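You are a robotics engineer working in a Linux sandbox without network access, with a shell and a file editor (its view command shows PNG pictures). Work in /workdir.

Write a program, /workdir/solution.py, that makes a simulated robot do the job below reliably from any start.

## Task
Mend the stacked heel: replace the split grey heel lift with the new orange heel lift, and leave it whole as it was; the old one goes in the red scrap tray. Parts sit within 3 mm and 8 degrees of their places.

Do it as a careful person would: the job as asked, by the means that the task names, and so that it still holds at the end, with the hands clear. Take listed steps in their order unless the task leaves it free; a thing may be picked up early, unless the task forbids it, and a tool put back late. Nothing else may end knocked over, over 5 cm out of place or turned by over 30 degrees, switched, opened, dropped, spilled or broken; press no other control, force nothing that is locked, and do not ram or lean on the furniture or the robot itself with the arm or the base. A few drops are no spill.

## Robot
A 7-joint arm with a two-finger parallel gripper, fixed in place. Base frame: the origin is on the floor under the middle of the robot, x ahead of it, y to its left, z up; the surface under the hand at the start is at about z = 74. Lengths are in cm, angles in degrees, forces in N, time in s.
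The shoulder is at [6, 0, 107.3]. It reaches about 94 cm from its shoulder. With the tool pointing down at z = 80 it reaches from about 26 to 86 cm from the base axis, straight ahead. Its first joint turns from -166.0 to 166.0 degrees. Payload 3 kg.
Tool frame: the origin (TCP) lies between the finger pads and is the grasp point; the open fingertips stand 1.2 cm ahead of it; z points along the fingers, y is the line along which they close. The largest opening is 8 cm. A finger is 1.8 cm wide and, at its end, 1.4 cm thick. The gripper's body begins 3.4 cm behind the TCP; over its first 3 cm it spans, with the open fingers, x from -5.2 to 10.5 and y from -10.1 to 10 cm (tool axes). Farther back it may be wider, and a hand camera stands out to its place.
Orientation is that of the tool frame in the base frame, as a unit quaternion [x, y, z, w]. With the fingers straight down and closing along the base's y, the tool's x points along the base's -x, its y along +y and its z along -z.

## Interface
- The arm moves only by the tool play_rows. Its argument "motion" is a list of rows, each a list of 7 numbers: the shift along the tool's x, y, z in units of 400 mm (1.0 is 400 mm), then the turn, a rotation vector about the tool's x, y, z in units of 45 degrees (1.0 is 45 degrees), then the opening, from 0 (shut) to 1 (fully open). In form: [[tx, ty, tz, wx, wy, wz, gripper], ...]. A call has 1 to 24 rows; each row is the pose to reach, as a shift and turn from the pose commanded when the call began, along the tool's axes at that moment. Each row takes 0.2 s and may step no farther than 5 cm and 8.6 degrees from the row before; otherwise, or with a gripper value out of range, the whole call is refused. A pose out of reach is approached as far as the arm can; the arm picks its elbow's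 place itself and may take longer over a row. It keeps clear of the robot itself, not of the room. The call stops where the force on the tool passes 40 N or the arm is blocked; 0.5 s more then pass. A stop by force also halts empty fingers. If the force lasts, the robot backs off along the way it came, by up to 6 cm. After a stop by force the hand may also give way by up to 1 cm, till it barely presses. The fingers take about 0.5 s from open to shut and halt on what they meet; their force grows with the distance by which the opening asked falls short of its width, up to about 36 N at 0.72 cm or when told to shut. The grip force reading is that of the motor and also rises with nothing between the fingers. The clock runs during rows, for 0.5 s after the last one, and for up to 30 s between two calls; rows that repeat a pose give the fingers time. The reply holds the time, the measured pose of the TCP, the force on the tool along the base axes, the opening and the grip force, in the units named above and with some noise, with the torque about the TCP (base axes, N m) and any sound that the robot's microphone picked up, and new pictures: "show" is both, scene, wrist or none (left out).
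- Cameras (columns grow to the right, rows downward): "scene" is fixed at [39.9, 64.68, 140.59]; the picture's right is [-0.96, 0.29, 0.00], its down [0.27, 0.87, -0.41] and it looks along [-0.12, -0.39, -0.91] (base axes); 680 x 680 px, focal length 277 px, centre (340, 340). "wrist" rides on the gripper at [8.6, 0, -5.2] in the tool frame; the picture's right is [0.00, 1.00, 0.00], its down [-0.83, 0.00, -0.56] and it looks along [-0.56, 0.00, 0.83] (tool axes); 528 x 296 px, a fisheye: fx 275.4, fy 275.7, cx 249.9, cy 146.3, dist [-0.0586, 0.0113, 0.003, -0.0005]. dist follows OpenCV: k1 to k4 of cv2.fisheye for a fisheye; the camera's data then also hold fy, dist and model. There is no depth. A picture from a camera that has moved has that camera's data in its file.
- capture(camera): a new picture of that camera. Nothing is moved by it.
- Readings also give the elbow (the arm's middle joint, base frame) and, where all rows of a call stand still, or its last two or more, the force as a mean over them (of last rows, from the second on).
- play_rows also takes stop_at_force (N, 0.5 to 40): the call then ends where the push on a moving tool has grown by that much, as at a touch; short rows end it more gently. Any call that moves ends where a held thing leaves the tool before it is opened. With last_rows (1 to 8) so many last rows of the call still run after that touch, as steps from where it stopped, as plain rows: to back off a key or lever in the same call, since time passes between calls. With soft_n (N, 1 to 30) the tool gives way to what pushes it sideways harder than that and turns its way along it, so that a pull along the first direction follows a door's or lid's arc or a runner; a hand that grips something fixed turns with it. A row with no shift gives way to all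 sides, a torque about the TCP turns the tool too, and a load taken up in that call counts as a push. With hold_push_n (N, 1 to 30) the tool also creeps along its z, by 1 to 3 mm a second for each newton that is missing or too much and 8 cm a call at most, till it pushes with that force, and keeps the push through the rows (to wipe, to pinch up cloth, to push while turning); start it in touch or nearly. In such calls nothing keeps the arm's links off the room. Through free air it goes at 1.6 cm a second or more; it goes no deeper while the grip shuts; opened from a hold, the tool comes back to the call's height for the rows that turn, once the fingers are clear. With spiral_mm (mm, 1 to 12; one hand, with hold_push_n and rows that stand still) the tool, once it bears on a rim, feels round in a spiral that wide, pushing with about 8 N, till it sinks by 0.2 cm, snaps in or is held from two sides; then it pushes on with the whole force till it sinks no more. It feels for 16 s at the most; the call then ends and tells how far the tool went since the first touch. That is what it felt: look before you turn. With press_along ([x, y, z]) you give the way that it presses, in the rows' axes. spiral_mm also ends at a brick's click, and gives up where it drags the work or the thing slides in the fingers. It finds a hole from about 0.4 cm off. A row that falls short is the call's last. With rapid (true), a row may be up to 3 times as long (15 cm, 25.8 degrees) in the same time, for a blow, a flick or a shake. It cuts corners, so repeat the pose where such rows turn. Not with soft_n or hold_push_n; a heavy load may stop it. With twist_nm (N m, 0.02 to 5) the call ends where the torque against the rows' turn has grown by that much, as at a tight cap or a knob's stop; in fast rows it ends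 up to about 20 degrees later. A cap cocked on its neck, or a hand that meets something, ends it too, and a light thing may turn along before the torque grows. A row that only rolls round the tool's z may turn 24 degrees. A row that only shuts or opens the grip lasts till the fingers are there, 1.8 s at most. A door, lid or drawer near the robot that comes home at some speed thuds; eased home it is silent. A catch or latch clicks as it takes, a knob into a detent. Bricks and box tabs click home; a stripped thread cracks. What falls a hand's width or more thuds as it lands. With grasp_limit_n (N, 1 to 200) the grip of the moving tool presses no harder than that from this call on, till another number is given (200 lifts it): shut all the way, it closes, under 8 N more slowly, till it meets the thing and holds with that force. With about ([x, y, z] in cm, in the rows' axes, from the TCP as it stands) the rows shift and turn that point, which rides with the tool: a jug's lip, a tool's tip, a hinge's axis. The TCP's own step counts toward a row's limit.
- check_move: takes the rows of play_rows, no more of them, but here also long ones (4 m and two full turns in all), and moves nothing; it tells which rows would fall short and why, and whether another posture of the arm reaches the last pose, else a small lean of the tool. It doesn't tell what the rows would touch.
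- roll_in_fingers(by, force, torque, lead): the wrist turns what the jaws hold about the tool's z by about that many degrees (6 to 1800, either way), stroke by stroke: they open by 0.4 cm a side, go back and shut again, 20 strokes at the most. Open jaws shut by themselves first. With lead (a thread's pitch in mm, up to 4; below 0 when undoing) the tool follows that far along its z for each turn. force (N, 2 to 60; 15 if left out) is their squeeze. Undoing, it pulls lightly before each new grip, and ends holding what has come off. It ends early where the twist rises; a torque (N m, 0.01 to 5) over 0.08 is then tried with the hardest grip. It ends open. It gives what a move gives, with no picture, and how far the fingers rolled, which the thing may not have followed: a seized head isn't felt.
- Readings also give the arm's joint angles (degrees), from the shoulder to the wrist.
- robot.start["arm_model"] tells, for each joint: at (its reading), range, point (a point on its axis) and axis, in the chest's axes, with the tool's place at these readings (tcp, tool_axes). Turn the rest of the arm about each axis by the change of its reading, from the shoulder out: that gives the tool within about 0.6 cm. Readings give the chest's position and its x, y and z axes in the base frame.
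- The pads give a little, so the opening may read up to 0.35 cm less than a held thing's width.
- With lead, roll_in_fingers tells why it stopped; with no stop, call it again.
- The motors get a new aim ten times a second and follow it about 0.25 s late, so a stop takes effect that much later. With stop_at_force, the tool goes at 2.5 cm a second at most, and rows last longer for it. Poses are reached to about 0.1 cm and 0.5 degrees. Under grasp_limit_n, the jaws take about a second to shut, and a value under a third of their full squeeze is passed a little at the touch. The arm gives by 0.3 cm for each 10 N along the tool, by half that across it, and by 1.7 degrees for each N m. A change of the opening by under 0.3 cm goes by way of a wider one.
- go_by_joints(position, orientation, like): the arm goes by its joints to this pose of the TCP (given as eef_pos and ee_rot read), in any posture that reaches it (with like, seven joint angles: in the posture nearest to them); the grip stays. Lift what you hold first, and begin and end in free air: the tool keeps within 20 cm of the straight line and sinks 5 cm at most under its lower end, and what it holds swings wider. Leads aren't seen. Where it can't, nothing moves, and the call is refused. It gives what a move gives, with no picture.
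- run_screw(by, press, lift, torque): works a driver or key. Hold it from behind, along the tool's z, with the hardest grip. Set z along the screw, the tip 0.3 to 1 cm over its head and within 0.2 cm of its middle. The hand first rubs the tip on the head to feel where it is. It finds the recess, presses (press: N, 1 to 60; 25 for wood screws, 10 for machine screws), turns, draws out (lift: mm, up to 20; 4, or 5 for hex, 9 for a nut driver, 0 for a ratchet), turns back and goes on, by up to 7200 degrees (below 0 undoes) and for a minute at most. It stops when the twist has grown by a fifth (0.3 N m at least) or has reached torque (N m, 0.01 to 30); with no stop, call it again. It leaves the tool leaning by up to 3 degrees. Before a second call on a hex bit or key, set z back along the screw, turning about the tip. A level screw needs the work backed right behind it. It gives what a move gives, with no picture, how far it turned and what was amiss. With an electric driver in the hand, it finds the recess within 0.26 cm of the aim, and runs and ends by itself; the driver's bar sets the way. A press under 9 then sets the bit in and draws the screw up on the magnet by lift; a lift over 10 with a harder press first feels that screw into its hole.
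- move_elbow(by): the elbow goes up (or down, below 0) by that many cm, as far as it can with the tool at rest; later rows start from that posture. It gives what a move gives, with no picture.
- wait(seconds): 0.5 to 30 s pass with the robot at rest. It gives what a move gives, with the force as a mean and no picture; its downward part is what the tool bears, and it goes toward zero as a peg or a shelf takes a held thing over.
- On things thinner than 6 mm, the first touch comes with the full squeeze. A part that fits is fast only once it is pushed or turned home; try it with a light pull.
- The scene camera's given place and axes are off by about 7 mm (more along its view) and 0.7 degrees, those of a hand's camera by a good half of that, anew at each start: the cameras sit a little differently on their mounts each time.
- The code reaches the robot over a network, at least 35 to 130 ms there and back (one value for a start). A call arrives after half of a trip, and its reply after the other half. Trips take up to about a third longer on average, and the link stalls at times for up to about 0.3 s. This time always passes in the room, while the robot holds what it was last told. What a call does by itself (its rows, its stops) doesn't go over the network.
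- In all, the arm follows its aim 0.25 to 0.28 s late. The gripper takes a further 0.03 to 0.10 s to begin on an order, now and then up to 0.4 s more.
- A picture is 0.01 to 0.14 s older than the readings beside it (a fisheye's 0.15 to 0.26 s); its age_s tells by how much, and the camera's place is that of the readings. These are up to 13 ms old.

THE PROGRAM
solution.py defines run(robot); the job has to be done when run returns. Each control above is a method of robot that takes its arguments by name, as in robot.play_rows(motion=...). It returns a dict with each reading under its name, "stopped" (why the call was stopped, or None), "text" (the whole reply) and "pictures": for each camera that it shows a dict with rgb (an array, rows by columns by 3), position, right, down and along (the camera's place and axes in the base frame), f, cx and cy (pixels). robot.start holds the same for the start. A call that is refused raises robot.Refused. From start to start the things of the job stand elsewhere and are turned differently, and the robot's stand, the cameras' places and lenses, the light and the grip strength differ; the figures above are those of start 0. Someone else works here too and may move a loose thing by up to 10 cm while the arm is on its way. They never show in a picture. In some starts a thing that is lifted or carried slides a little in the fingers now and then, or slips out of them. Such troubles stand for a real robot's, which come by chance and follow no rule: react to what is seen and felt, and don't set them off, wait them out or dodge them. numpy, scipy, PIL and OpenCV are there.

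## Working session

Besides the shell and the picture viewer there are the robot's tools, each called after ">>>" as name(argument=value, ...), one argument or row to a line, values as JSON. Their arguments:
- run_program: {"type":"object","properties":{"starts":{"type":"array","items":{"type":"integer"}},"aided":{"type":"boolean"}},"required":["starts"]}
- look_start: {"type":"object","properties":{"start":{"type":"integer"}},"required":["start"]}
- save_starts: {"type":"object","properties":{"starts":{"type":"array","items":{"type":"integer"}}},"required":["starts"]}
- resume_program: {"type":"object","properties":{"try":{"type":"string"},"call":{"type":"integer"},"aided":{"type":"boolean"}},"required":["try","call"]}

Start 0 reads:
time_s: 0.0
eef_pos: [22.44, 48.33, 107.75]
ee_rot: [0.0, 1.0, 0.0, 0.0]
contact_force: [-0.6, 0.3, -0.9]
moment: [-0.02, 0.0, 0.02]
width: 7.99
gripper_force: 0.1
joint angles: [69.9, -6.5, 1.2, 125.2, 0.2, 61.3, 71.0]
elbow: [7.39, 4.42, 139.45]
chest position: [-0.01, 0.0, 107.31]
chest axes: [[1.0, 0.0004, 0.0], [-0.0004, 1.0, 0.0], [0.0, 0.0, 1.0]]
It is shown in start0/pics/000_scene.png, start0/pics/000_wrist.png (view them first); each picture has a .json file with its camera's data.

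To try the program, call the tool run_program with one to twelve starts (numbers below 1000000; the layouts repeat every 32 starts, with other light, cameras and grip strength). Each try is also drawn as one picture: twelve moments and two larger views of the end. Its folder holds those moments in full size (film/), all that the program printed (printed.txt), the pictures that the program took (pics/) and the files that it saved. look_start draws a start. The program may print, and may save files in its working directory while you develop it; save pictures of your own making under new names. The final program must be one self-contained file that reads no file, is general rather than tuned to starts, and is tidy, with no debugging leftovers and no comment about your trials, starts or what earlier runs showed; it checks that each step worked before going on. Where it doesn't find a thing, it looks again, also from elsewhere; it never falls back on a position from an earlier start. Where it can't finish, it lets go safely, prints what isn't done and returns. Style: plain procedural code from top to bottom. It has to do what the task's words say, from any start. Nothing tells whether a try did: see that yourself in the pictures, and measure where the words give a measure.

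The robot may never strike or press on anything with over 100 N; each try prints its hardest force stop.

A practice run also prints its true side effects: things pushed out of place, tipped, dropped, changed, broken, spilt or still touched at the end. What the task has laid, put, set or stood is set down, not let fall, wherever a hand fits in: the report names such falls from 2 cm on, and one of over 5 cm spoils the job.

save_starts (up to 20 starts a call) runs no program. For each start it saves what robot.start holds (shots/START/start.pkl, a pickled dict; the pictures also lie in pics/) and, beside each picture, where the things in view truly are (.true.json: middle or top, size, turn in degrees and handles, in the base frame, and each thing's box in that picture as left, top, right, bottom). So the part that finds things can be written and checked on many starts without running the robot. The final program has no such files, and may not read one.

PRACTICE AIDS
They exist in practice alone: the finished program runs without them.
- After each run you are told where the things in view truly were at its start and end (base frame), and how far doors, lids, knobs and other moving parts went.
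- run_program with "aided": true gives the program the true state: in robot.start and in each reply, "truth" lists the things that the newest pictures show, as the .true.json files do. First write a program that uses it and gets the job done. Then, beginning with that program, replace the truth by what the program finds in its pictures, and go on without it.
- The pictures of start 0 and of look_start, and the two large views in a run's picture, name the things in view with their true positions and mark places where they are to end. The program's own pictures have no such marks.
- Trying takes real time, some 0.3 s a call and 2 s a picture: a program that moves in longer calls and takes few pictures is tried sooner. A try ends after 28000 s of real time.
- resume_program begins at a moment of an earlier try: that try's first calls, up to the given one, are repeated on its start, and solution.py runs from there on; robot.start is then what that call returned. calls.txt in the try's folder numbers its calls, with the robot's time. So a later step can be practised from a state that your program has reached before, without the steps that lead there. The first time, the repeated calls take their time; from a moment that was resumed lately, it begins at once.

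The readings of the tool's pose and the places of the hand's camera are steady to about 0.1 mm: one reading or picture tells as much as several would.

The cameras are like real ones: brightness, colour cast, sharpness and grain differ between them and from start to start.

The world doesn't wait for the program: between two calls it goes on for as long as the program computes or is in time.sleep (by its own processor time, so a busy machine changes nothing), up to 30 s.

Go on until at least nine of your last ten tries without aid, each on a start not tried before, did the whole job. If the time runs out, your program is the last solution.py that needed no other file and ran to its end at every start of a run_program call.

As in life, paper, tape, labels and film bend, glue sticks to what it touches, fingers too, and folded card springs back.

```bash
cd /workdir; ls -laR . | head -50; cat start0/pics/*.json; nproc; free -g; python3 -V; pip list 2>/dev/null
```

```text
.:
total 16
drwxr-xr-x  4 agent agent 4096 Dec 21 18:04 .
drwxr-xr-x 22 root  root  4096 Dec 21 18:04 ..
drwxr-xr-x  2 agent agent 4096 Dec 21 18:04 pics
drwxr-xr-x  3 agent agent 4096 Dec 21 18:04 start0

./pics:
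total 8
drwxr-xr-x 2 agent agent 4096 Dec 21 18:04 .
drwxr-xr-x 4 agent agent 4096 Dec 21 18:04 ..

./start0:
total 12
drwxr-xr-x 3 agent agent 4096 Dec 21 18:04 .
drwxr-xr-x 4 agent agent 4096 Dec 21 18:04 ..
drwxr-xr-x 2 agent agent 4096 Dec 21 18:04 pics

./start0/pics:
total 828
drwxr-xr-x 2 agent agent   4096 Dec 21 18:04 .
drwxr-xr-x 3 agent agent   4096 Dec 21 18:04 ..
-rw-r--r-- 1 agent agent    193 Jan  1  1970 000_scene.json
-rw-r--r-- 1 agent agent 618308 Jan  1  1970 000_scene.png
-rw-r--r-- 1 agent agent    271 Jan  1  1970 000_wrist.json
-rw-r--r-- 1 agent agent 209706 Jan  1  1970 000_wrist.png
{"position": [39.9, 64.68, 140.59], "right": [-0.9568, 0.2909, 0.0], "down": [0.2654, 0.873, -0.4092], "along": [-0.119, -0.3915, -0.9124], "f": 276.6, "cx": 340.0, "cy": 340.0, "age_s": 0.026}{"position": [13.78, 48.21, 112.85], "right": [-0.0009, 1.0, -0.0008], "down": [0.8268, 0.0011, 0.5626], "along": [0.5626, -0.0001, -0.8268], "f": 275.4, "cx": 249.9, "cy": 146.3, "fy": 275.7, "dist": [-0.0586, 0.0113, 0.003, -0.0005], "model": "fisheye", "age_s": 0.209}2
               total        used        free      shared  buff/cache   available
Mem:               3           0           3           0           0           3
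Swap:              0           0           0
Python 3.13.15
```

View /workdir/start0/pics/000_scene.png

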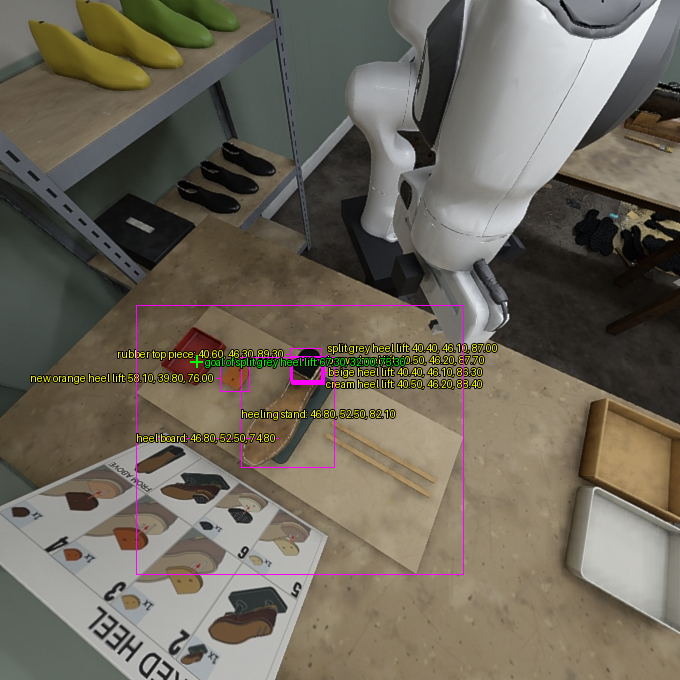

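View /workdir/start0/pics/000_wrist.png

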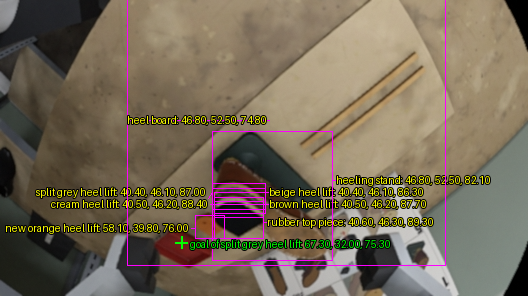

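>>> save_starts(
  starts=[0,1,2,3,4,5,6,7,8,9,10,11,12,13,14,15,16,17,18,19],
)

```text
shots/0: start.pkl, pics/000_scene.true.json, pics/000_wrist.true.json
shots/1: start.pkl, pics/000_scene.true.json, pics/000_wrist.true.json
shots/2: start.pkl, pics/000_scene.true.json, pics/000_wrist.true.json
shots/3: start.pkl, pics/000_scene.true.json, pics/000_wrist.true.json
shots/4: start.pkl, pics/000_scene.true.json, pics/000_wrist.true.json
shots/5: start.pkl, pics/000_scene.true.json, pics/000_wrist.true.json
shots/6: start.pkl, pics/000_scene.true.json, pics/000_wrist.true.json
shots/7: start.pkl, pics/000_scene.true.json, pics/000_wrist.true.json
shots/8: start.pkl, pics/000_scene.true.json, pics/000_wrist.true.json
shots/9: start.pkl, pics/000_scene.true.json, pics/000_wrist.true.json
shots/10: start.pkl, pics/000_scene.true.json, pics/000_wrist.true.json
shots/11: start.pkl, pics/000_scene.true.json, pics/000_wrist.true.json
shots/12: start.pkl, pics/000_scene.true.json, pics/000_wrist.true.json
shots/13: start.pkl, pics/000_scene.true.json, pics/000_wrist.true.json
shots/14: start.pkl, pics/000_scene.true.json, pics/000_wrist.true.json
shots/15: start.pkl, pics/000_scene.true.json, pics/000_wrist.true.json
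shots/16: start.pkl, pics/000_scene.true.json, pics/000_wrist.true.json
shots/17: start.pkl, pics/000_scene.true.json, pics/000_wrist.true.json
shots/18: start.pkl, pics/000_scene.true.json, pics/000_wrist.true.json
shots/19: start.pkl, pics/000_scene.true.json, pics/000_wrist.true.json
```

```bash
cd /workdir; ls -R shots | head -30; cat shots/0/pics/*.true.json; python3 -c "
import pickle
s=pickle.load(open('shots/0/start.pkl','rb'))
for k,v in s.items():
    if k!='pictures': print(k,v)
"; python3 -c "import numpy,scipy,cv2,PIL;print(numpy.__version__,scipy.__version__,cv2.__version__,PIL.__version__)"; python3 -c "import matplotlib"
```

```text
shots:
0
1
10
11
12
13
14
15
16
17
18
19
2
3
4
5
6
7
8
9

shots/0:
pics
start.pkl

shots/0/pics:
000_scene.json
000_scene.png
000_scene.true.json
{"time_s": 0.0, "things": [{"name": "beige heel lift", "centre": [40.4, 46.1, 86.3], "size": [6.0, 5.7, 0.7], "yaw": 45.0, "tilt": 0, "foot_top_z": [86.0, 86.7], "box": [292, 360, 324, 384]}, {"name": "new orange heel lift", "centre": [58.1, 39.8, 76.0], "size": [5.9, 5.5, 0.7], "yaw": 45.0, "tilt": 0, "foot_top_z": [75.7, 76.4], "box": [220, 363, 249, 391]}, {"name": "brown heel lift", "centre": [40.5, 46.2, 87.7], "size": [5.8, 5.2, 0.7], "yaw": 45.0, "tilt": 0, "foot_top_z": [87.4, 88.1], "box": [291, 359, 323, 382]}, {"name": "cream heel lift", "centre": [40.5, 46.2, 88.4], "size": [5.7, 5.0, 0.7], "yaw": 45.0, "tilt": 0, "foot_top_z": [88.1, 88.8], "box": [291, 357, 322, 381]}, {"name": "rubber top piece", "centre": [40.6, 46.3, 89.3], "size": [5.6, 4.7, 0.9], "yaw": 45.0, "tilt": 0, "foot_top_z": [88.8, 89.7], "box": [290, 348, 321, 380]}, {"name": "split grey heel lift", "centre": [40.4, 46.1, 87.0], "size": [5.9, 5.5, 0.7], "yaw": 45.0, "tilt": 0, "foot_top_z": [86.7, 87.4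], "box": [291, 356, 324, 383]}, {"name": "scrap", "top": [67.3, 32.0, 75.3], "size": [9.4, 11.4], "yaw": -45.0}, {"name": "heeling stand", "centre": [46.8, 52.5, 82.1], "size": [24.4, 9.8, 14.3], "yaw": 45.0, "tilt": 0, "foot_top_z": [74.9, 89.2], "box": [241, 357, 334, 467]}, {"name": "heel board", "centre": [46.8, 52.5, 74.8], "size": [72.0, 28.0, 1.7], "yaw": -45.0, "tilt": 0, "foot_top_z": [74.0, 75.7], "box": [136, 305, 463, 574]}]}{"time_s": 0.0, "things": [{"name": "beige heel lift", "centre": [40.4, 46.1, 86.3], "size": [6.0, 5.7, 0.7], "yaw": 45.0, "tilt": 0, "foot_top_z": [86.0, 86.7], "box": [212, 183, 265, 204]}, {"name": "new orange heel lift", "centre": [58.1, 39.8, 76.0], "size": [5.9, 5.5, 0.7], "yaw": 45.0, "tilt": 0, "foot_top_z": [75.7, 76.4], "box": [195, 215, 224, 238]}, {"name": "brown heel lift", "centre": [40.5, 46.2, 87.7], "size": [5.8, 5.2, 0.7], "yaw": 45.0, "tilt": 0, "foot_top_z": [87.4, 88.1], "box": [214, 192, 265, 213]}, {"name": "cream heel lift", "centre": [40.5, 46.2, 88.4], "size": [5.7, 5.0, 0.7], "yaw": 45.0, "tilt": 0, "foot_top_z": [88.1, 88.8], "box": [214, 197, 263, 217]}, {"name": "rubber top piece", "centre": [40.6, 46.3, 89.3], "size": [5.6, 4.7, 0.9], "yaw": 45.0, "tilt": 0, "foot_top_z": [88.8, 89.7], "box": [214, 201, 263, 238]}, {"name": "split grey heel lift", "centre": [40.4, 46.1, 87.0], "size": [5.9, 5.5, 0.7], "yaw": 45.0, "tilt": 0, "foot_top_z": [86.7, 87.4], "box": [212, 188, 265, 209]}, {"name": "scrap", "top": [67.3, 32.0, 75.3], "size": [9.4, 11.4], "yaw": -45.0}, {"name": "heeling stand", "centre": [46.8, 52.5, 82.1], "size": [24.4, 9.8, 14.3], "yaw": 45.0, "tilt": 0, "foot_top_z": [74.9, 89.2], "box": [212, 131, 332, 260]}, {"name": "heel board", "centre": [46.8, 52.5, 74.8], "size": [72.0, 28.0, 1.7], "yaw":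 -45.0, "tilt": 0, "foot_top_z": [74.0, 75.7], "box": [127, -19, 445, 265]}]}stopped None
text time_s: 0.0
eef_pos: [22.44, 48.33, 107.75]
ee_rot: [0.0, 1.0, 0.0, 0.0]
contact_force: [-0.6, 0.3, -0.9]
moment: [-0.02, 0.0, 0.02]
width: 7.99
gripper_force: 0.1
joint angles: [69.9, -6.5, 1.2, 125.2, 0.2, 61.3, 71.0]
elbow: [7.39, 4.42, 139.45]
chest position: [-0.01, 0.0, 107.31]
chest axes: [[1.0, 0.0004, 0.0], [-0.0004, 1.0, 0.0], [0.0, 0.0, 1.0]]
time_s 0.0
eef_pos [22.44, 48.33, 107.75]
ee_rot [0.0, 1.0, 0.0, 0.0]
contact_force [-0.6, 0.3, -0.9]
moment [-0.02, 0.0, 0.02]
width 7.99
gripper_force 0.1
joint angles [69.9, -6.5, 1.2, 125.2, 0.2, 61.3, 71.0]
elbow [7.39, 4.42, 139.45]
chest position [-0.01, 0.0, 107.31]
chest axes [[1.0, 0.0004, 0.0], [-0.0004, 1.0, 0.0], [0.0, 0.0, 1.0]]
arm_model {'at': [69.95, -6.54, 1.19, 125.22, 0.15, 61.31, 71.03], 'range': [[-164.0, 164.0], [-99.0, 99.0], [-164.0, 164.0], [6.0, 174.0], [-164.0, 164.0], [-33.0, 179.0], [-209.0, 119.0]], 'point': [[6.0, 0.0, 0.0], [6.0, 0.0, 0.0], [4.77, -3.38, 31.39], [7.41, 4.38, 32.33], [19.62, 39.99, 21.14], [19.62, 39.99, 21.14], [22.47, 48.31, 10.44]], 'axis': [[0.0, 0.0, 1.0], [-0.9394, 0.3429, 0.0], [-0.0391, -0.107, 0.9935], [-0.9463, 0.3234, -0.0024], [0.2848, 0.8297, -0.48], [-0.9459, 0.3246, -0.0001], [0.0001, 0.0, -1.0]], 'slides': [False, False, False, False, False, False, False], 'tcp': [22.47, 48.31, 0.44], 'tool_axes': [[-1.0, -0.0005, -0.0001], [-0.0005, 1.0, 0.0], [0.0001, 0.0, -1.0]]}
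2.3.5 1.16.1 4.12.0 12.3.0Traceback (most recent call last):
  File "<string>", line 1, in <module>
    import matplotlib
ModuleNotFoundError: No module named 'matplotlib'
```

```bash
cd /workdir; python3 -c "
import json,glob
for i in range(20):
    t=json.load(open(f'shots/{i}/pics/000_scene.true.json'))['things']
    c=json.load(open(f'shots/{i}/pics/000_scene.json'))
    import pickle
    s=pickle.load(open(f'shots/{i}/start.pkl','rb'))
    print(i,s['eef_pos'],s['ee_rot'],s['chest position'],c['position'],c['f'])
    for x in sorted(t,key=lambda x:x.get('centre',x.get('top'))[2]): print('    ',x['name'],x.get('centre',x.get('top')),x['size'],x['yaw'])
"
```

```text
0 [22.44, 48.33, 107.75] [0.0, 1.0, 0.0, 0.0] [-0.01, 0.0, 107.31] [39.9, 64.68, 140.59] 276.6
     heel board [46.8, 52.5, 74.8] [72.0, 28.0, 1.7] -45.0
     scrap [67.3, 32.0, 75.3] [9.4, 11.4] -45.0
     new orange heel lift [58.1, 39.8, 76.0] [5.9, 5.5, 0.7] 45.0
     heeling stand [46.8, 52.5, 82.1] [24.4, 9.8, 14.3] 45.0
     beige heel lift [40.4, 46.1, 86.3] [6.0, 5.7, 0.7] 45.0
     split grey heel lift [40.4, 46.1, 87.0] [5.9, 5.5, 0.7] 45.0
     brown heel lift [40.5, 46.2, 87.7] [5.8, 5.2, 0.7] 45.0
     cream heel lift [40.5, 46.2, 88.4] [5.7, 5.0, 0.7] 45.0
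     rubber top piece [40.6, 46.3, 89.3] [5.6, 4.7, 0.9] 45.0
1 [12.49, 42.76, 115.74] [-0.001, 1.0, 0.0, 0.0] [0.02, 0.0, 107.3] [5.28, 64.71, 140.63] 340.6
     scrap [60.2, 46.1, 75.3] [9.4, 11.4] -45.0
     new orange heel lift [51.1, 53.9, 76.0] [5.9, 5.5, 0.7] 45.0
     beige heel lift [33.3, 60.2, 86.3] [6.0, 5.7, 0.7] 45.0
     split grey heel lift [33.4, 60.3, 87.0] [5.9, 5.5, 0.7] 45.0
     brown heel lift [33.4, 60.3, 87.7] [5.8, 5.2, 0.7] 45.0
     cream heel lift [33.5, 60.4, 88.4] [5.7, 5.0, 0.7] 45.0
     rubber top piece [33.5, 60.4, 89.3] [5.6, 4.7, 0.9] 45.0
2 [36.25, 11.84, 112.55] [0.0, 1.0, 0.0, 0.0] [0.01, 0.02, 107.33] [5.39, 49.71, 156.67] 330.2
     scrap [63.8, 42.6, 75.3] [9.4, 11.4] -45.0
     new orange heel lift [54.6, 50.4, 76.0] [5.9, 5.5, 0.7] 45.0
     beige heel lift [36.9, 56.7, 86.3] [6.0, 5.7, 0.7] 45.0
     split grey heel lift [36.9, 56.7, 87.0] [5.9, 5.5, 0.7] 45.0
     brown heel lift [36.9, 56.8, 87.7] [5.8, 5.2, 0.7] 45.0
     cream heel lift [37.0, 56.8, 88.4] [5.7, 5.0, 0.7] 45.0
     rubber top piece [37.0, 56.9, 89.3] [5.6, 4.7, 0.9] 45.0
3 [41.27, 29.64, 114.18] [0.0, 1.0, 0.0, 0.0] [0.0, 0.01, 107.29] [40.1, 49.7, 140.58] 331.7
     scrap [67.3, 32.0, 75.3] [9.4, 11.4] -45.0
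     new orange heel lift [58.1, 39.8, 76.0] [5.9, 5.5, 0.7] 45.0
     heeling stand [46.8, 52.5, 82.1] [24.4, 9.8, 14.3] 45.0
     beige heel lift [40.4, 46.1, 86.3] [6.0, 5.7, 0.7] 45.0
     split grey heel lift [40.5, 46.1, 87.0] [5.9, 5.5, 0.7] 45.0
     brown heel lift [40.5, 46.2, 87.7] [5.8, 5.2, 0.7] 45.0
     cream heel lift [40.5, 46.2, 88.4] [5.7, 5.0, 0.7] 45.0
     rubber top piece [40.6, 46.2, 89.3] [5.6, 4.7, 0.9] 45.0
4 [47.36, 4.16, 117.54] [0.0, 1.0, 0.0, 0.0] [-0.02, 0.0, 107.3] [22.43, 64.61, 156.76] 263.8
     scrap [70.9, 42.6, 75.3] [9.4, 11.4] -45.0
     new orange heel lift [61.7, 50.4, 76.0] [5.9, 5.5, 0.7] 45.0
     beige heel lift [44.0, 56.7, 86.3] [6.0, 5.7, 0.7] 45.0
     split grey heel lift [44.0, 56.7, 87.0] [5.9, 5.5, 0.7] 45.0
     brown heel lift [44.0, 56.8, 87.7] [5.8, 5.2, 0.7] 45.0
     cream heel lift [44.1, 56.8, 88.4] [5.7, 5.0, 0.7] 45.0
     rubber top piece [44.1, 56.9, 89.3] [5.6, 4.7, 0.9] 45.0
5 [12.03, 39.89, 113.09] [-0.001, 1.0, 0.0, 0.0] [-0.03, 0.0, 107.29] [5.45, 64.63, 140.76] 345.8
     scrap [60.2, 53.2, 75.3] [9.4, 11.4] -45.0
     new orange heel lift [51.1, 61.0, 76.0] [5.9, 5.5, 0.7] 45.0
     beige heel lift [33.3, 67.3, 86.3] [6.0, 5.7, 0.7] 45.0
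     split grey heel lift [33.4, 67.3, 87.0] [5.9, 5.5, 0.7] 45.0
     brown heel lift [33.4, 67.4, 87.7] [5.8, 5.2, 0.7] 45.0
     cream heel lift [33.5, 67.4, 88.4] [5.7, 5.0, 0.7] 45.0
     rubber top piece [33.5, 67.5, 89.3] [5.6, 4.7, 0.9] 45.0
6 [-5.21, 38.6, 118.1] [0.0, 1.0, 0.0, 0.0] [0.01, 0.01, 107.3] [39.76, 64.68, 156.62] 299.2
     scrap [63.8, 49.7, 75.3] [9.4, 11.4] -45.0
     new orange heel lift [54.6, 57.5, 76.0] [5.9, 5.5, 0.7] 45.0
     split grey heel lift [36.9, 63.8, 87.0] [5.9, 5.5, 0.7] 45.0
     brown heel lift [36.9, 63.9, 87.7] [5.8, 5.2, 0.7] 45.0
     rubber top piece [37.0, 63.9, 89.3] [5.6, 4.7, 0.9] 45.0
7 [47.72, 25.71, 113.68] [0.0, 1.0, 0.0, 0.0] [0.01, 0.01, 107.28] [22.48, 64.67, 140.76] 307.1
     scrap [67.3, 46.1, 75.3] [9.4, 11.4] -45.0
     new orange heel lift [58.1, 53.9, 76.0] [5.9, 5.5, 0.7] 45.0
     beige heel lift [40.4, 60.2, 86.3] [6.0, 5.7, 0.7] 45.0
     split grey heel lift [40.5, 60.3, 87.0] [5.9, 5.5, 0.7] 45.0
     brown heel lift [40.5, 60.3, 87.7] [5.8, 5.2, 0.7] 45.0
     cream heel lift [40.5, 60.3, 88.4] [5.7, 5.0, 0.7] 45.0
     rubber top piece [40.6, 60.4, 89.3] [5.6, 4.7, 0.9] 45.0
8 [15.09, 51.37, 109.22] [0.0, 1.0, 0.0, 0.0] [-0.02, 0.0, 107.32] [22.09, 49.97, 140.53] 351.6
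     scrap [67.3, 46.1, 75.3] [9.4, 11.4] -45.0
     new orange heel lift [58.1, 53.9, 76.0] [5.9, 5.5, 0.7] 45.0
     heeling stand [46.8, 66.6, 82.1] [24.4, 9.8, 14.3] 45.0
     beige heel lift [40.4, 60.2, 86.3] [6.0, 5.7, 0.7] 45.0
     split grey heel lift [40.5, 60.3, 87.0] [5.9, 5.5, 0.7] 45.0
     brown heel lift [40.5, 60.3, 87.7] [5.8, 5.2, 0.7] 45.0
     cream heel lift [40.5, 60.3, 88.4] [5.7, 5.0, 0.7] 45.0
     rubber top piece [40.6, 60.4, 89.3] [5.6, 4.7, 0.9] 45.0
9 [27.72, 48.29, 115.9] [0.0, 1.0, 0.0, 0.0] [0.0, 0.01, 107.3] [39.96, 64.47, 140.72] 346.5
     scrap [67.3, 32.0, 75.3] [9.4, 11.4] -45.0
     new orange heel lift [58.1, 39.8, 76.0] [5.9, 5.5, 0.7] 45.0
     heeling stand [46.8, 52.5, 82.1] [24.4, 9.8, 14.3] 45.0
     beige heel lift [40.4, 46.1, 86.3] [6.0, 5.7, 0.7] 45.0
     split grey heel lift [40.4, 46.1, 87.0] [5.9, 5.5, 0.7] 45.0
     brown heel lift [40.5, 46.2, 87.7] [5.8, 5.2, 0.7] 45.0
     cream heel lift [40.5, 46.2, 88.4] [5.7, 5.0, 0.7] 45.0
     rubber top piece [40.6, 46.3, 89.3] [5.6, 4.7, 0.9] 45.0
10 [36.84, 24.49, 116.65] [0.0, 1.0, 0.0, 0.0] [-0.01, -0.01, 107.31] [5.51, 64.71, 140.76] 286.9
     scrap [60.2, 53.2, 75.3] [9.4, 11.4] -45.0
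     new orange heel lift [51.1, 61.0, 76.0] [5.9, 5.5, 0.7] 45.0
     beige heel lift [33.3, 67.3, 86.3] [6.0, 5.7, 0.7] 45.0
     split grey heel lift [33.4, 67.3, 87.0] [5.9, 5.5, 0.7] 45.0
     brown heel lift [33.4, 67.4, 87.7] [5.8, 5.2, 0.7] 45.0
     cream heel lift [33.5, 67.4, 88.4] [5.7, 5.0, 0.7] 45.0
     rubber top piece [33.5, 67.5, 89.3] [5.6, 4.7, 0.9] 45.0
11 [33.39, 35.19, 107.88] [0.001, 1.0, 0.0, -0.001] [-0.01, -0.0, 107.29] [5.61, 65.03, 140.79] 267.7
     heel board [46.8, 52.5, 74.8] [72.0, 28.0, 1.7] -45.0
     scrap [67.3, 32.0, 75.3] [9.4, 11.4] -45.0
     new orange heel lift [58.1, 39.8, 76.0] [5.9, 5.5, 0.7] 45.0
     heeling stand [46.8, 52.5, 82.1] [24.4, 9.8, 14.3] 45.0
     beige heel lift [40.4, 46.1, 86.3] [6.0, 5.7, 0.7] 45.0
     split grey heel lift [40.5, 46.1, 87.0] [5.9, 5.5, 0.7] 45.0
     brown heel lift [40.5, 46.2, 87.7] [5.8, 5.2, 0.7] 45.0
     cream heel lift [40.5, 46.2, 88.4] [5.7, 5.0, 0.7] 45.0
     rubber top piece [40.6, 46.2, 89.3] [5.6, 4.7, 0.9] 45.0
12 [9.84, 44.44, 118.22] [0.0, 1.0, 0.0, 0.0] [0.02, -0.01, 107.3] [5.43, 49.79, 156.68] 337.3
     scrap [67.3, 46.1, 75.3] [9.4, 11.4] -45.0
     new orange heel lift [58.1, 53.9, 76.0] [5.9, 5.5, 0.7] 45.0
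     beige heel lift [40.4, 60.2, 86.3] [6.0, 5.7, 0.7] 45.0
     split grey heel lift [40.5, 60.3, 87.0] [5.9, 5.5, 0.7] 45.0
     brown heel lift [40.5, 60.3, 87.7] [5.8, 5.2, 0.7] 45.0
     cream heel lift [40.5, 60.3, 88.4] [5.7, 5.0, 0.7] 45.0
     rubber top piece [40.6, 60.4, 89.3] [5.6, 4.7, 0.9] 45.0
13 [34.54, -20.84, 113.51] [0.0, 1.0, 0.0, 0.0] [0.01, 0.0, 107.31] [5.42, 49.54, 140.81] 306.8
     scrap [85.2, -5.0, 75.3] [9.4, 11.4] -90.0
     new orange heel lift [84.2, 7.0, 76.0] [5.9, 5.5, 0.7] 0.0
     beige heel lift [76.2, 24.0, 86.3] [6.0, 5.7, 0.7] 0.0
     split grey heel lift [76.2, 24.0, 87.0] [5.9, 5.5, 0.7] 0.0
     brown heel lift [76.3, 24.0, 87.7] [5.8, 5.2, 0.7] 0.0
     cream heel lift [76.4, 24.0, 88.4] [5.7, 5.0, 0.7] 0.0
     rubber top piece [76.4, 24.0, 89.3] [5.6, 4.7, 0.9] 0.0
     yellow right-foot shoe last [39.0, -59.8, 107.4] [28.5, 8.9, 8.6] 99.0
14 [29.48, 38.53, 111.06] [0.0, 1.0, 0.0, 0.0] [-0.0, -0.01, 107.28] [22.33, 49.83, 156.61] 297.5
     scrap [85.2, -5.0, 75.3] [9.4, 11.4] -90.0
     new orange heel lift [84.2, 7.0, 76.0] [5.9, 5.5, 0.7] 0.0
     beige heel lift [76.2, 24.0, 86.3] [6.0, 5.7, 0.7] 0.0
     split grey heel lift [76.2, 24.0, 87.0] [5.9, 5.5, 0.7] 0.0
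     brown heel lift [76.3, 24.0, 87.7] [5.8, 5.2, 0.7] 0.0
     cream heel lift [76.4, 24.0, 88.4] [5.7, 5.0, 0.7] 0.0
     rubber top piece [76.4, 24.0, 89.3] [5.6, 4.7, 0.9] 0.0
15 [15.17, 46.59, 115.06] [-0.001, 1.0, 0.0, 0.0] [0.02, 0.0, 107.31] [39.9, 64.77, 156.56] 308.8
     scrap [71.3, 39.8, 75.3] [9.4, 11.4] -49.0
     new orange heel lift [65.2, 46.9, 76.0] [5.9, 5.5, 0.7] 45.0
     beige heel lift [47.5, 53.2, 86.3] [6.0, 5.7, 0.7] 45.0
     split grey heel lift [47.5, 53.2, 87.0] [5.9, 5.5, 0.7] 45.0
     brown heel lift [47.6, 53.3, 87.7] [5.8, 5.2, 0.7] 45.0
     cream heel lift [47.6, 53.3, 88.4] [5.7, 5.0, 0.7] 45.0
     rubber top piece [47.6, 53.3, 89.3] [5.6, 4.7, 0.9] 45.0
16 [47.82, 8.19, 110.77] [0.0, 1.0, 0.0, 0.0] [-0.01, 0.01, 107.3] [5.58, 49.9, 156.7] 302.2
     scrap [63.8, 49.6, 75.3] [9.4, 11.4] -45.0
     new orange heel lift [54.6, 57.4, 76.0] [5.9, 5.5, 0.7] 45.0
     beige heel lift [36.9, 63.8, 86.3] [6.0, 5.7, 0.7] 45.0
     split grey heel lift [36.9, 63.8, 87.0] [5.9, 5.5, 0.7] 45.0
     brown heel lift [37.0, 63.8, 87.7] [5.8, 5.2, 0.7] 45.0
     cream heel lift [37.0, 63.9, 88.4] [5.7, 5.0, 0.7] 45.0
     rubber top piece [37.1, 63.9, 89.3] [5.6, 4.7, 0.9] 45.0
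     yellow right-foot shoe last [69.8, -21.8, 107.4] [28.5, 8.9, 8.6] 144.0
17 [7.0, 38.6, 117.58] [0.0, 1.0, 0.0, 0.0] [0.0, -0.01, 107.3] [5.43, 49.69, 140.71] 349.7
     scrap [67.3, 46.1, 75.3] [9.4, 11.4] -45.0
     new orange heel lift [58.1, 53.9, 76.0] [5.9, 5.5, 0.7] 45.0
     beige heel lift [40.4, 60.2, 86.3] [6.0, 5.7, 0.7] 45.0
     split grey heel lift [40.5, 60.3, 87.0] [5.9, 5.5, 0.7] 45.0
     brown heel lift [40.5, 60.3, 87.7] [5.8, 5.2, 0.7] 45.0
     cream heel lift [40.5, 60.3, 88.4] [5.7, 5.0, 0.7] 45.0
     rubber top piece [40.6, 60.4, 89.3] [5.6, 4.7, 0.9] 45.0
18 [35.42, 15.54, 117.81] [0.0, 1.0, 0.0, 0.0] [-0.01, 0.0, 107.32] [22.38, 49.63, 140.72] 257.8
     scrap [67.3, 46.1, 75.3] [9.4, 11.4] -45.0
     new orange heel lift [58.1, 53.9, 76.0] [5.9, 5.5, 0.7] 45.0
     beige heel lift [40.4, 60.2, 86.3] [6.0, 5.7, 0.7] 45.0
     split grey heel lift [40.5, 60.3, 87.0] [5.9, 5.5, 0.7] 45.0
     brown heel lift [40.5, 60.3, 87.7] [5.8, 5.2, 0.7] 45.0
     cream heel lift [40.5, 60.3, 88.4] [5.7, 5.0, 0.7] 45.0
     rubber top piece [40.6, 60.4, 89.3] [5.6, 4.7, 0.9] 45.0
19 [5.02, 52.32, 113.72] [0.0, 1.0, 0.0, 0.0] [0.01, 0.0, 107.31] [39.64, 64.77, 140.64] 227.9
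     scrap [63.8, 49.6, 75.3] [9.4, 11.4] -45.0
     new orange heel lift [54.6, 57.4, 76.0] [5.9, 5.5, 0.7] 45.0
     beige heel lift [36.9, 63.8, 86.3] [6.0, 5.7, 0.7] 45.0
     split grey heel lift [36.9, 63.8, 87.0] [5.9, 5.5, 0.7] 45.0
     brown heel lift [37.0, 63.8, 87.7] [5.8, 5.2, 0.7] 45.0
     cream heel lift [37.0, 63.9, 88.4] [5.7, 5.0, 0.7] 45.0
     rubber top piece [37.1, 63.9, 89.3] [5.6, 4.7, 0.9] 45.0
```

```bash
cd /workdir; mkdir -p v; python3 -c "
import cv2,numpy as np
im=cv2.imread('shots/0/pics/000_scene.png')
cv2.imwrite('v/a.png',cv2.resize(im[290:590,120:480],None,fx=3.5,fy=3.5,interpolation=cv2.INTER_CUBIC))
cv2.imwrite('v/b.png',cv2.resize(im[420:680,0:340][::-1,::-1],None,fx=3.5,fy=3.5,interpolation=cv2.INTER_CUBIC))
im=cv2.imread('shots/0/pics/000_wrist.png')
cv2.imwrite('v/c.png',cv2.resize(im,None,fx=2.5,fy=2.5,interpolation=cv2.INTER_CUBIC))
"
```

```text
(no output)
```

View /workdir/v/a.png

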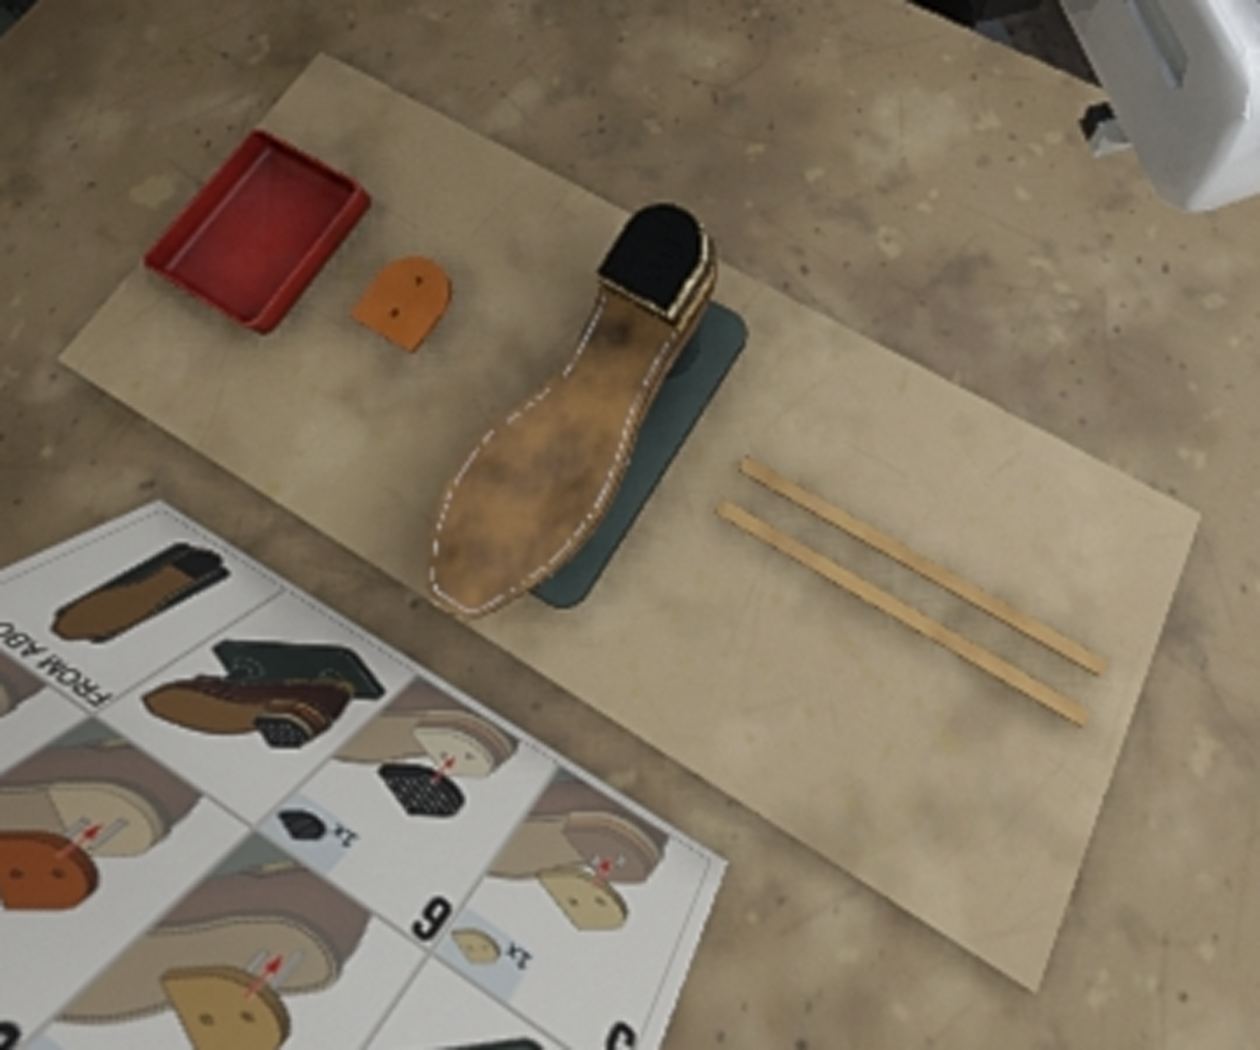

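View /workdir/v/b.png

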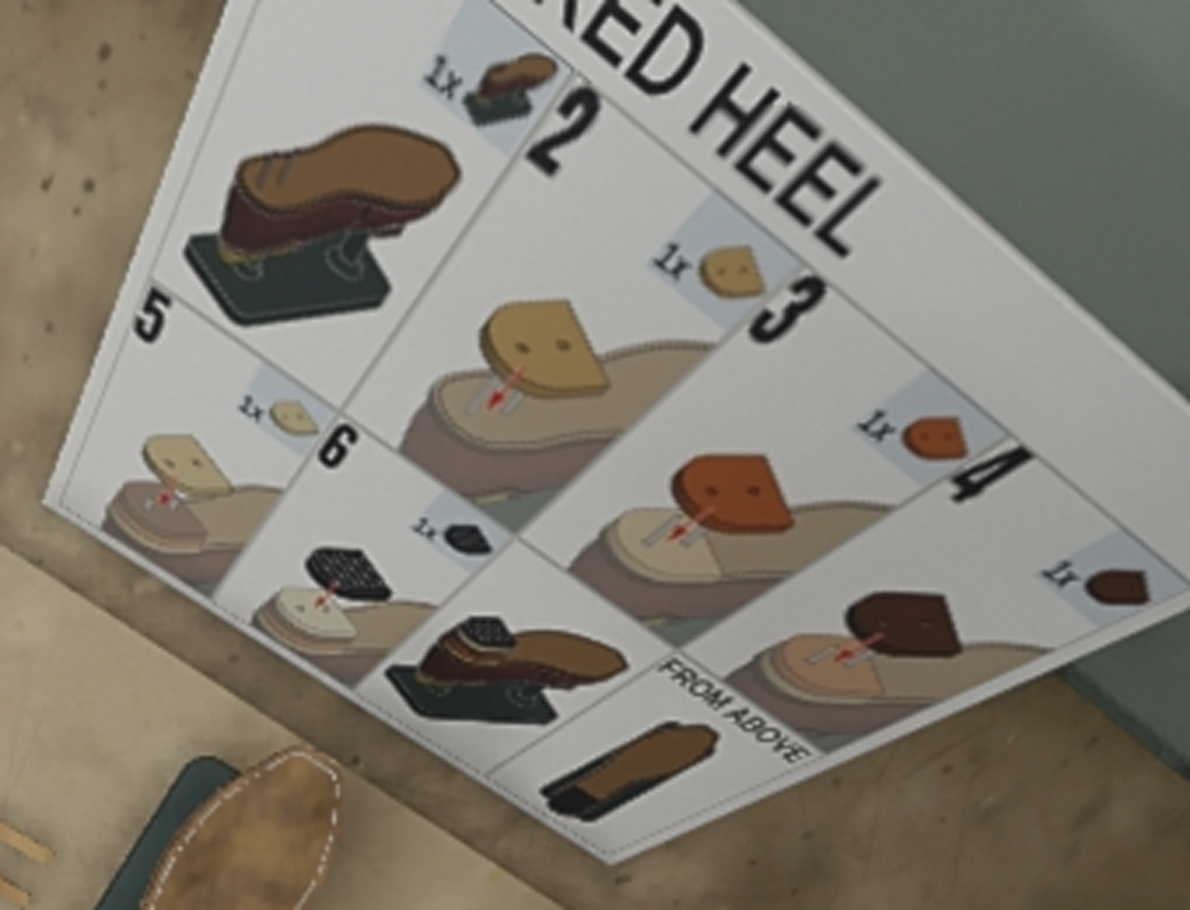

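View /workdir/v/c.png

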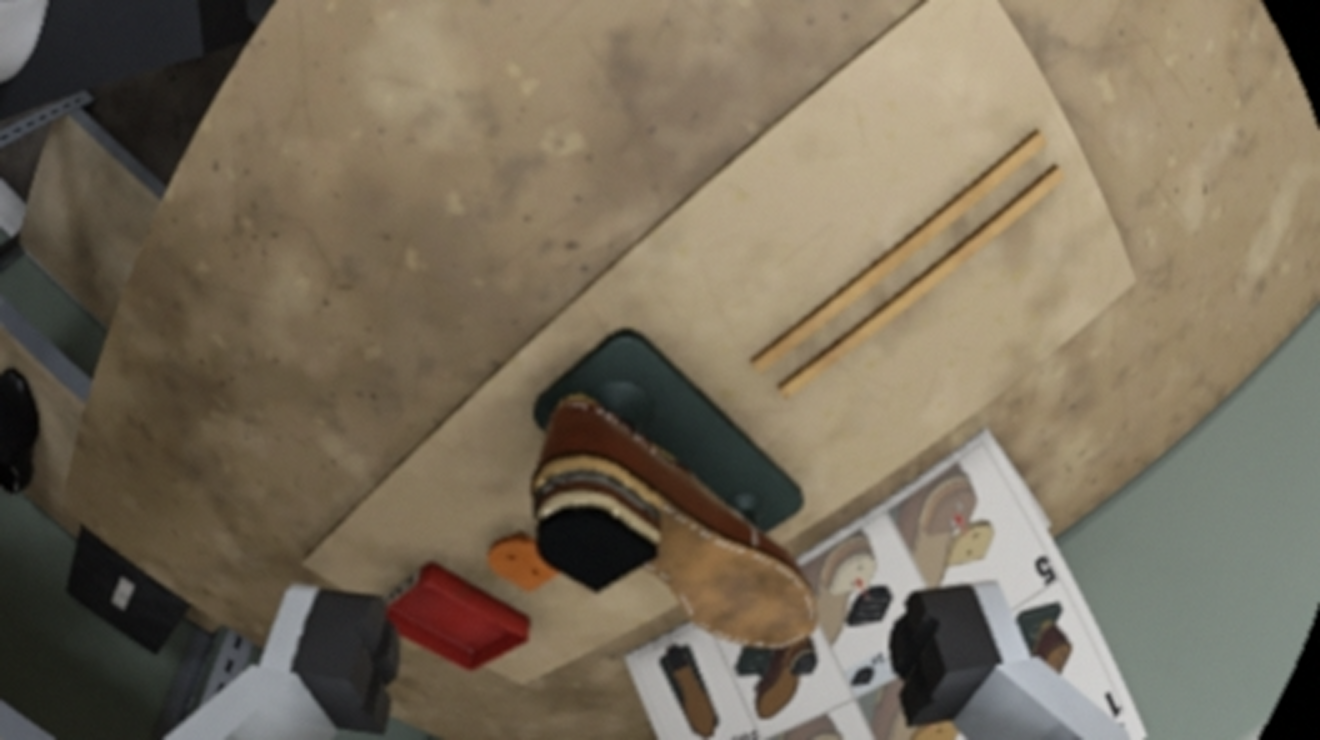

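>>> save_starts(
  starts=[20,21,22,23,24,25,26,27,28,29,30,31,32,33,34,35,36,37,38,39],
)

```text
shots/20: start.pkl, pics/000_scene.true.json, pics/000_wrist.true.json
shots/21: start.pkl, pics/000_scene.true.json, pics/000_wrist.true.json
shots/22: start.pkl, pics/000_scene.true.json, pics/000_wrist.true.json
shots/23: start.pkl, pics/000_scene.true.json, pics/000_wrist.true.json
shots/24: start.pkl, pics/000_scene.true.json, pics/000_wrist.true.json
shots/25: start.pkl, pics/000_scene.true.json, pics/000_wrist.true.json
shots/26: start.pkl, pics/000_scene.true.json, pics/000_wrist.true.json
shots/27: start.pkl, pics/000_scene.true.json, pics/000_wrist.true.json
shots/28: start.pkl, pics/000_scene.true.json, pics/000_wrist.true.json
shots/29: start.pkl, pics/000_scene.true.json, pics/000_wrist.true.json
shots/30: start.pkl, pics/000_scene.true.json, pics/000_wrist.true.json
shots/31: start.pkl, pics/000_scene.true.json, pics/000_wrist.true.json
shots/32: start.pkl, pics/000_scene.true.json, pics/000_wrist.true.json
shots/33: start.pkl, pics/000_scene.true.json, pics/000_wrist.true.json
shots/34: start.pkl, pics/000_scene.true.json, pics/000_wrist.true.json
shots/35: start.pkl, pics/000_scene.true.json, pics/000_wrist.true.json
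shots/36: start.pkl, pics/000_scene.true.json, pics/000_wrist.true.json
shots/37: start.pkl, pics/000_scene.true.json, pics/000_wrist.true.json
shots/38: start.pkl, pics/000_scene.true.json, pics/000_wrist.true.json
shots/39: start.pkl, pics/000_scene.true.json, pics/000_wrist.true.json
```

```bash
cd /workdir; python3 -c "
import cv2,numpy as np,json,pickle
for k in range(4):
    ims=[]
    for i in range(k*9,k*9+9):
        im=cv2.imread(f'shots/{i}/pics/000_scene.png'); im=cv2.resize(im,(520,520),interpolation=cv2.INTER_AREA)
        cv2.putText(im,str(i),(5,25),0,0.9,(0,255,255),2); ims.append(im)
    cv2.imwrite(f'v/m{k}.png',np.vstack([np.hstack(ims[r*3:r*3+3]) for r in range(3)]))
for i in range(40):
    t=json.load(open(f'shots/{i}/pics/000_scene.true.json'))['things']+json.load(open(f'shots/{i}/pics/000_wrist.true.json'))['things']
    d={x['name']:x for x in t}
    s=pickle.load(open(f'shots/{i}/start.pkl','rb'))
    c=json.load(open(f'shots/{i}/pics/000_scene.json'))
    f=lambda n:(d[n].get('centre',d[n].get('top')),d[n]['yaw']) if n in d else None
    print(i,f('rubber top piece'),f('new orange heel lift'),f('scrap'),f('split grey heel lift'),s['eef_pos'],[n for n in d if 'heel' not in n and n not in('scrap','rubber top piece')])
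"
```

```text
0 ([40.6, 46.3, 89.3], 45.0) ([58.1, 39.8, 76.0], 45.0) ([67.3, 32.0, 75.3], -45.0) ([40.4, 46.1, 87.0], 45.0) [22.44, 48.33, 107.75] []
1 ([33.5, 60.4, 89.3], 45.0) ([51.1, 53.9, 76.0], 45.0) ([60.2, 46.1, 75.3], -45.0) ([33.4, 60.3, 87.0], 45.0) [12.49, 42.76, 115.74] []
2 ([37.0, 56.9, 89.3], 45.0) ([54.6, 50.4, 76.0], 45.0) ([63.8, 42.6, 75.3], -45.0) ([36.9, 56.7, 87.0], 45.0) [36.25, 11.84, 112.55] []
3 ([40.6, 46.2, 89.3], 45.0) ([58.1, 39.8, 76.0], 45.0) ([67.3, 32.0, 75.3], -45.0) ([40.5, 46.1, 87.0], 45.0) [41.27, 29.64, 114.18] []
4 ([44.1, 56.9, 89.3], 45.0) ([61.7, 50.4, 76.0], 45.0) ([70.9, 42.6, 75.3], -45.0) ([44.0, 56.7, 87.0], 45.0) [47.36, 4.16, 117.54] []
5 ([33.5, 67.5, 89.3], 45.0) ([51.1, 61.0, 76.0], 45.0) ([60.2, 53.2, 75.3], -45.0) ([33.4, 67.3, 87.0], 45.0) [12.03, 39.89, 113.09] []
6 ([37.0, 63.9, 89.3], 45.0) ([54.6, 57.5, 76.0], 45.0) ([63.8, 49.7, 75.3], -45.0) ([36.9, 63.8, 87.0], 45.0) [-5.21, 38.6, 118.1] []
7 ([40.6, 60.4, 89.3], 45.0) ([58.1, 53.9, 76.0], 45.0) ([67.3, 46.1, 75.3], -45.0) ([40.5, 60.3, 87.0], 45.0) [47.72, 25.71, 113.68] []
8 ([40.6, 60.4, 89.3], 45.0) ([58.1, 53.9, 76.0], 45.0) ([67.3, 46.1, 75.3], -45.0) ([40.5, 60.3, 87.0], 45.0) [15.09, 51.37, 109.22] []
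9 ([40.6, 46.3, 89.3], 45.0) ([58.1, 39.8, 76.0], 45.0) ([67.3, 32.0, 75.3], -45.0) ([40.4, 46.1, 87.0], 45.0) [27.72, 48.29, 115.9] []
10 ([33.5, 67.5, 89.3], 45.0) ([51.1, 61.0, 76.0], 45.0) ([60.2, 53.2, 75.3], -45.0) ([33.4, 67.3, 87.0], 45.0) [36.84, 24.49, 116.65] []
11 ([40.6, 46.2, 89.3], 45.0) ([58.1, 39.8, 76.0], 45.0) ([67.3, 32.0, 75.3], -45.0) ([40.5, 46.1, 87.0], 45.0) [33.39, 35.19, 107.88] []
12 ([40.6, 60.4, 89.3], 45.0) ([58.1, 53.9, 76.0], 45.0) ([67.3, 46.1, 75.3], -45.0) ([40.5, 60.3, 87.0], 45.0) [9.84, 44.44, 118.22] []
13 ([76.4, 24.0, 89.3], 0.0) ([84.2, 7.0, 76.0], 0.0) ([85.2, -5.0, 75.3], -90.0) ([76.2, 24.0, 87.0], 0.0) [34.54, -20.84, 113.51] ['yellow right-foot shoe last']
14 ([76.4, 24.0, 89.3], 0.0) ([84.2, 7.0, 76.0], 0.0) ([85.2, -5.0, 75.3], -90.0) ([76.2, 24.0, 87.0], 0.0) [29.48, 38.53, 111.06] []
15 ([47.6, 53.3, 89.3], 45.0) ([65.2, 46.9, 76.0], 45.0) ([71.3, 39.8, 75.3], -49.0) ([47.5, 53.2, 87.0], 45.0) [15.17, 46.59, 115.06] []
16 ([37.1, 63.9, 89.3], 45.0) ([54.6, 57.4, 76.0], 45.0) ([63.8, 49.6, 75.3], -45.0) ([36.9, 63.8, 87.0], 45.0) [47.82, 8.19, 110.77] ['yellow right-foot shoe last']
17 ([40.6, 60.4, 89.3], 45.0) ([58.1, 53.9, 76.0], 45.0) ([67.3, 46.1, 75.3], -45.0) ([40.5, 60.3, 87.0], 45.0) [7.0, 38.6, 117.58] []
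18 ([40.6, 60.4, 89.3], 45.0) ([58.1, 53.9, 76.0], 45.0) ([67.3, 46.1, 75.3], -45.0) ([40.5, 60.3, 87.0], 45.0) [35.42, 15.54, 117.81] []
19 ([37.1, 63.9, 89.3], 45.0) ([54.6, 57.4, 76.0], 45.0) ([63.8, 49.6, 75.3], -45.0) ([36.9, 63.8, 87.0], 45.0) [5.02, 52.32, 113.72] []
20 ([37.1, 63.9, 89.3], 45.0) ([54.6, 57.4, 76.0], 45.0) ([63.8, 49.6, 75.3], -45.0) ([36.9, 63.8, 87.0], 45.0) [0.18, 44.05, 112.59] []
21 ([37.0, 56.9, 89.3], 45.0) ([54.6, 50.4, 76.0], 45.0) ([63.8, 42.6, 75.3], -45.0) ([36.9, 56.7, 87.0], 45.0) [46.78, 18.24, 112.74] []
22 ([44.1, 56.9, 89.3], 45.0) ([61.7, 50.4, 76.0], 45.0) ([70.8, 42.6, 75.3], -45.0) ([44.0, 56.7, 87.0], 45.0) [19.6, 46.41, 118.27] []
23 ([26.4, 60.4, 89.3], 45.0) ([44.0, 53.9, 76.0], 45.0) ([53.2, 46.1, 75.3], -45.0) ([26.3, 60.3, 87.0], 45.0) [48.34, 27.57, 113.83] ['red scrap tray']
24 ([30.0, 56.9, 89.3], 45.0) ([47.5, 50.4, 76.0], 45.0) ([56.7, 42.6, 75.3], -45.0) ([29.9, 56.7, 87.0], 45.0) [37.81, 31.85, 112.92] ['red scrap tray']
25 ([33.5, 60.4, 89.3], 45.0) ([51.1, 53.9, 76.0], 45.0) ([59.1, 48.8, 75.3], 135.0) ([33.4, 60.3, 87.0], 45.0) [26.38, 40.7, 114.44] []
26 ([40.6, 60.4, 89.3], 45.0) ([58.1, 53.9, 76.0], 45.0) ([67.3, 46.1, 75.3], -45.0) ([40.5, 60.3, 87.0], 45.0) [30.26, 47.11, 112.12] []
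27 ([37.0, 56.9, 89.3], 45.0) ([54.6, 50.4, 76.0], 45.0) ([63.8, 42.6, 75.3], -45.0) ([36.9, 56.7, 87.0], 45.0) [0.2, 41.05, 115.93] []
28 ([37.0, 63.9, 89.3], 45.0) ([54.6, 57.5, 76.0], 45.0) ([63.8, 49.7, 75.3], -45.0) ([36.9, 63.8, 87.0], 45.0) [31.64, 38.59, 109.35] []
29 ([76.4, 24.0, 89.3], 0.0) ([84.2, 7.0, 76.0], 0.0) ([85.2, -5.0, 75.3], -90.0) ([76.2, 24.0, 87.0], 0.0) [38.77, -10.93, 109.13] []
30 ([30.0, 63.9, 89.3], 45.0) ([47.5, 57.5, 76.0], 45.0) ([56.7, 49.7, 75.3], -45.0) ([29.8, 63.8, 87.0], 45.0) [-7.81, 47.9, 111.83] []
31 ([33.5, 53.3, 89.3], 45.0) ([51.1, 46.9, 76.0], 45.0) ([60.2, 39.1, 75.3], -45.0) ([33.4, 53.2, 87.0], 45.0) [-2.89, 39.25, 116.08] []
32 ([40.6, 46.2, 89.3], 45.0) ([58.1, 39.8, 76.0], 45.0) ([67.3, 32.0, 75.3], -45.0) ([40.5, 46.1, 87.0], 45.0) [17.58, 48.29, 108.83] []
33 ([33.5, 60.4, 89.3], 45.0) ([51.1, 53.9, 76.0], 45.0) ([60.2, 46.1, 75.3], -45.0) ([33.4, 60.3, 87.0], 45.0) [-8.65, 47.75, 115.77] []
34 ([37.0, 56.9, 89.3], 45.0) ([54.6, 50.4, 76.0], 45.0) ([63.8, 42.6, 75.3], -45.0) ([36.9, 56.7, 87.0], 45.0) [5.93, 51.56, 111.34] []
35 ([40.6, 46.3, 89.3], 45.0) ([58.1, 39.8, 76.0], 45.0) ([67.3, 32.0, 75.3], -45.0) ([40.4, 46.1, 87.0], 45.0) [47.59, -1.77, 114.33] []
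36 ([44.1, 56.9, 89.3], 45.0) ([61.7, 50.4, 76.0], 45.0) ([70.9, 42.6, 75.3], -45.0) ([44.0, 56.7, 87.0], 45.0) [38.56, 15.74, 112.05] []
37 ([33.5, 67.5, 89.3], 45.0) ([51.1, 61.0, 76.0], 45.0) ([60.2, 53.2, 75.3], -45.0) ([33.4, 67.3, 87.0], 45.0) [3.54, 43.05, 117.19] []
38 ([37.0, 63.9, 89.3], 45.0) ([54.6, 57.5, 76.0], 45.0) ([63.8, 49.7, 75.3], -45.0) ([36.9, 63.8, 87.0], 45.0) [33.37, 38.87, 116.95] []
39 ([40.6, 60.4, 89.3], 45.0) ([58.1, 53.9, 76.0], 45.0) ([67.3, 46.1, 75.3], -45.0) ([40.4, 60.3, 87.0], 45.0) [22.85, 44.4, 111.91] []
```

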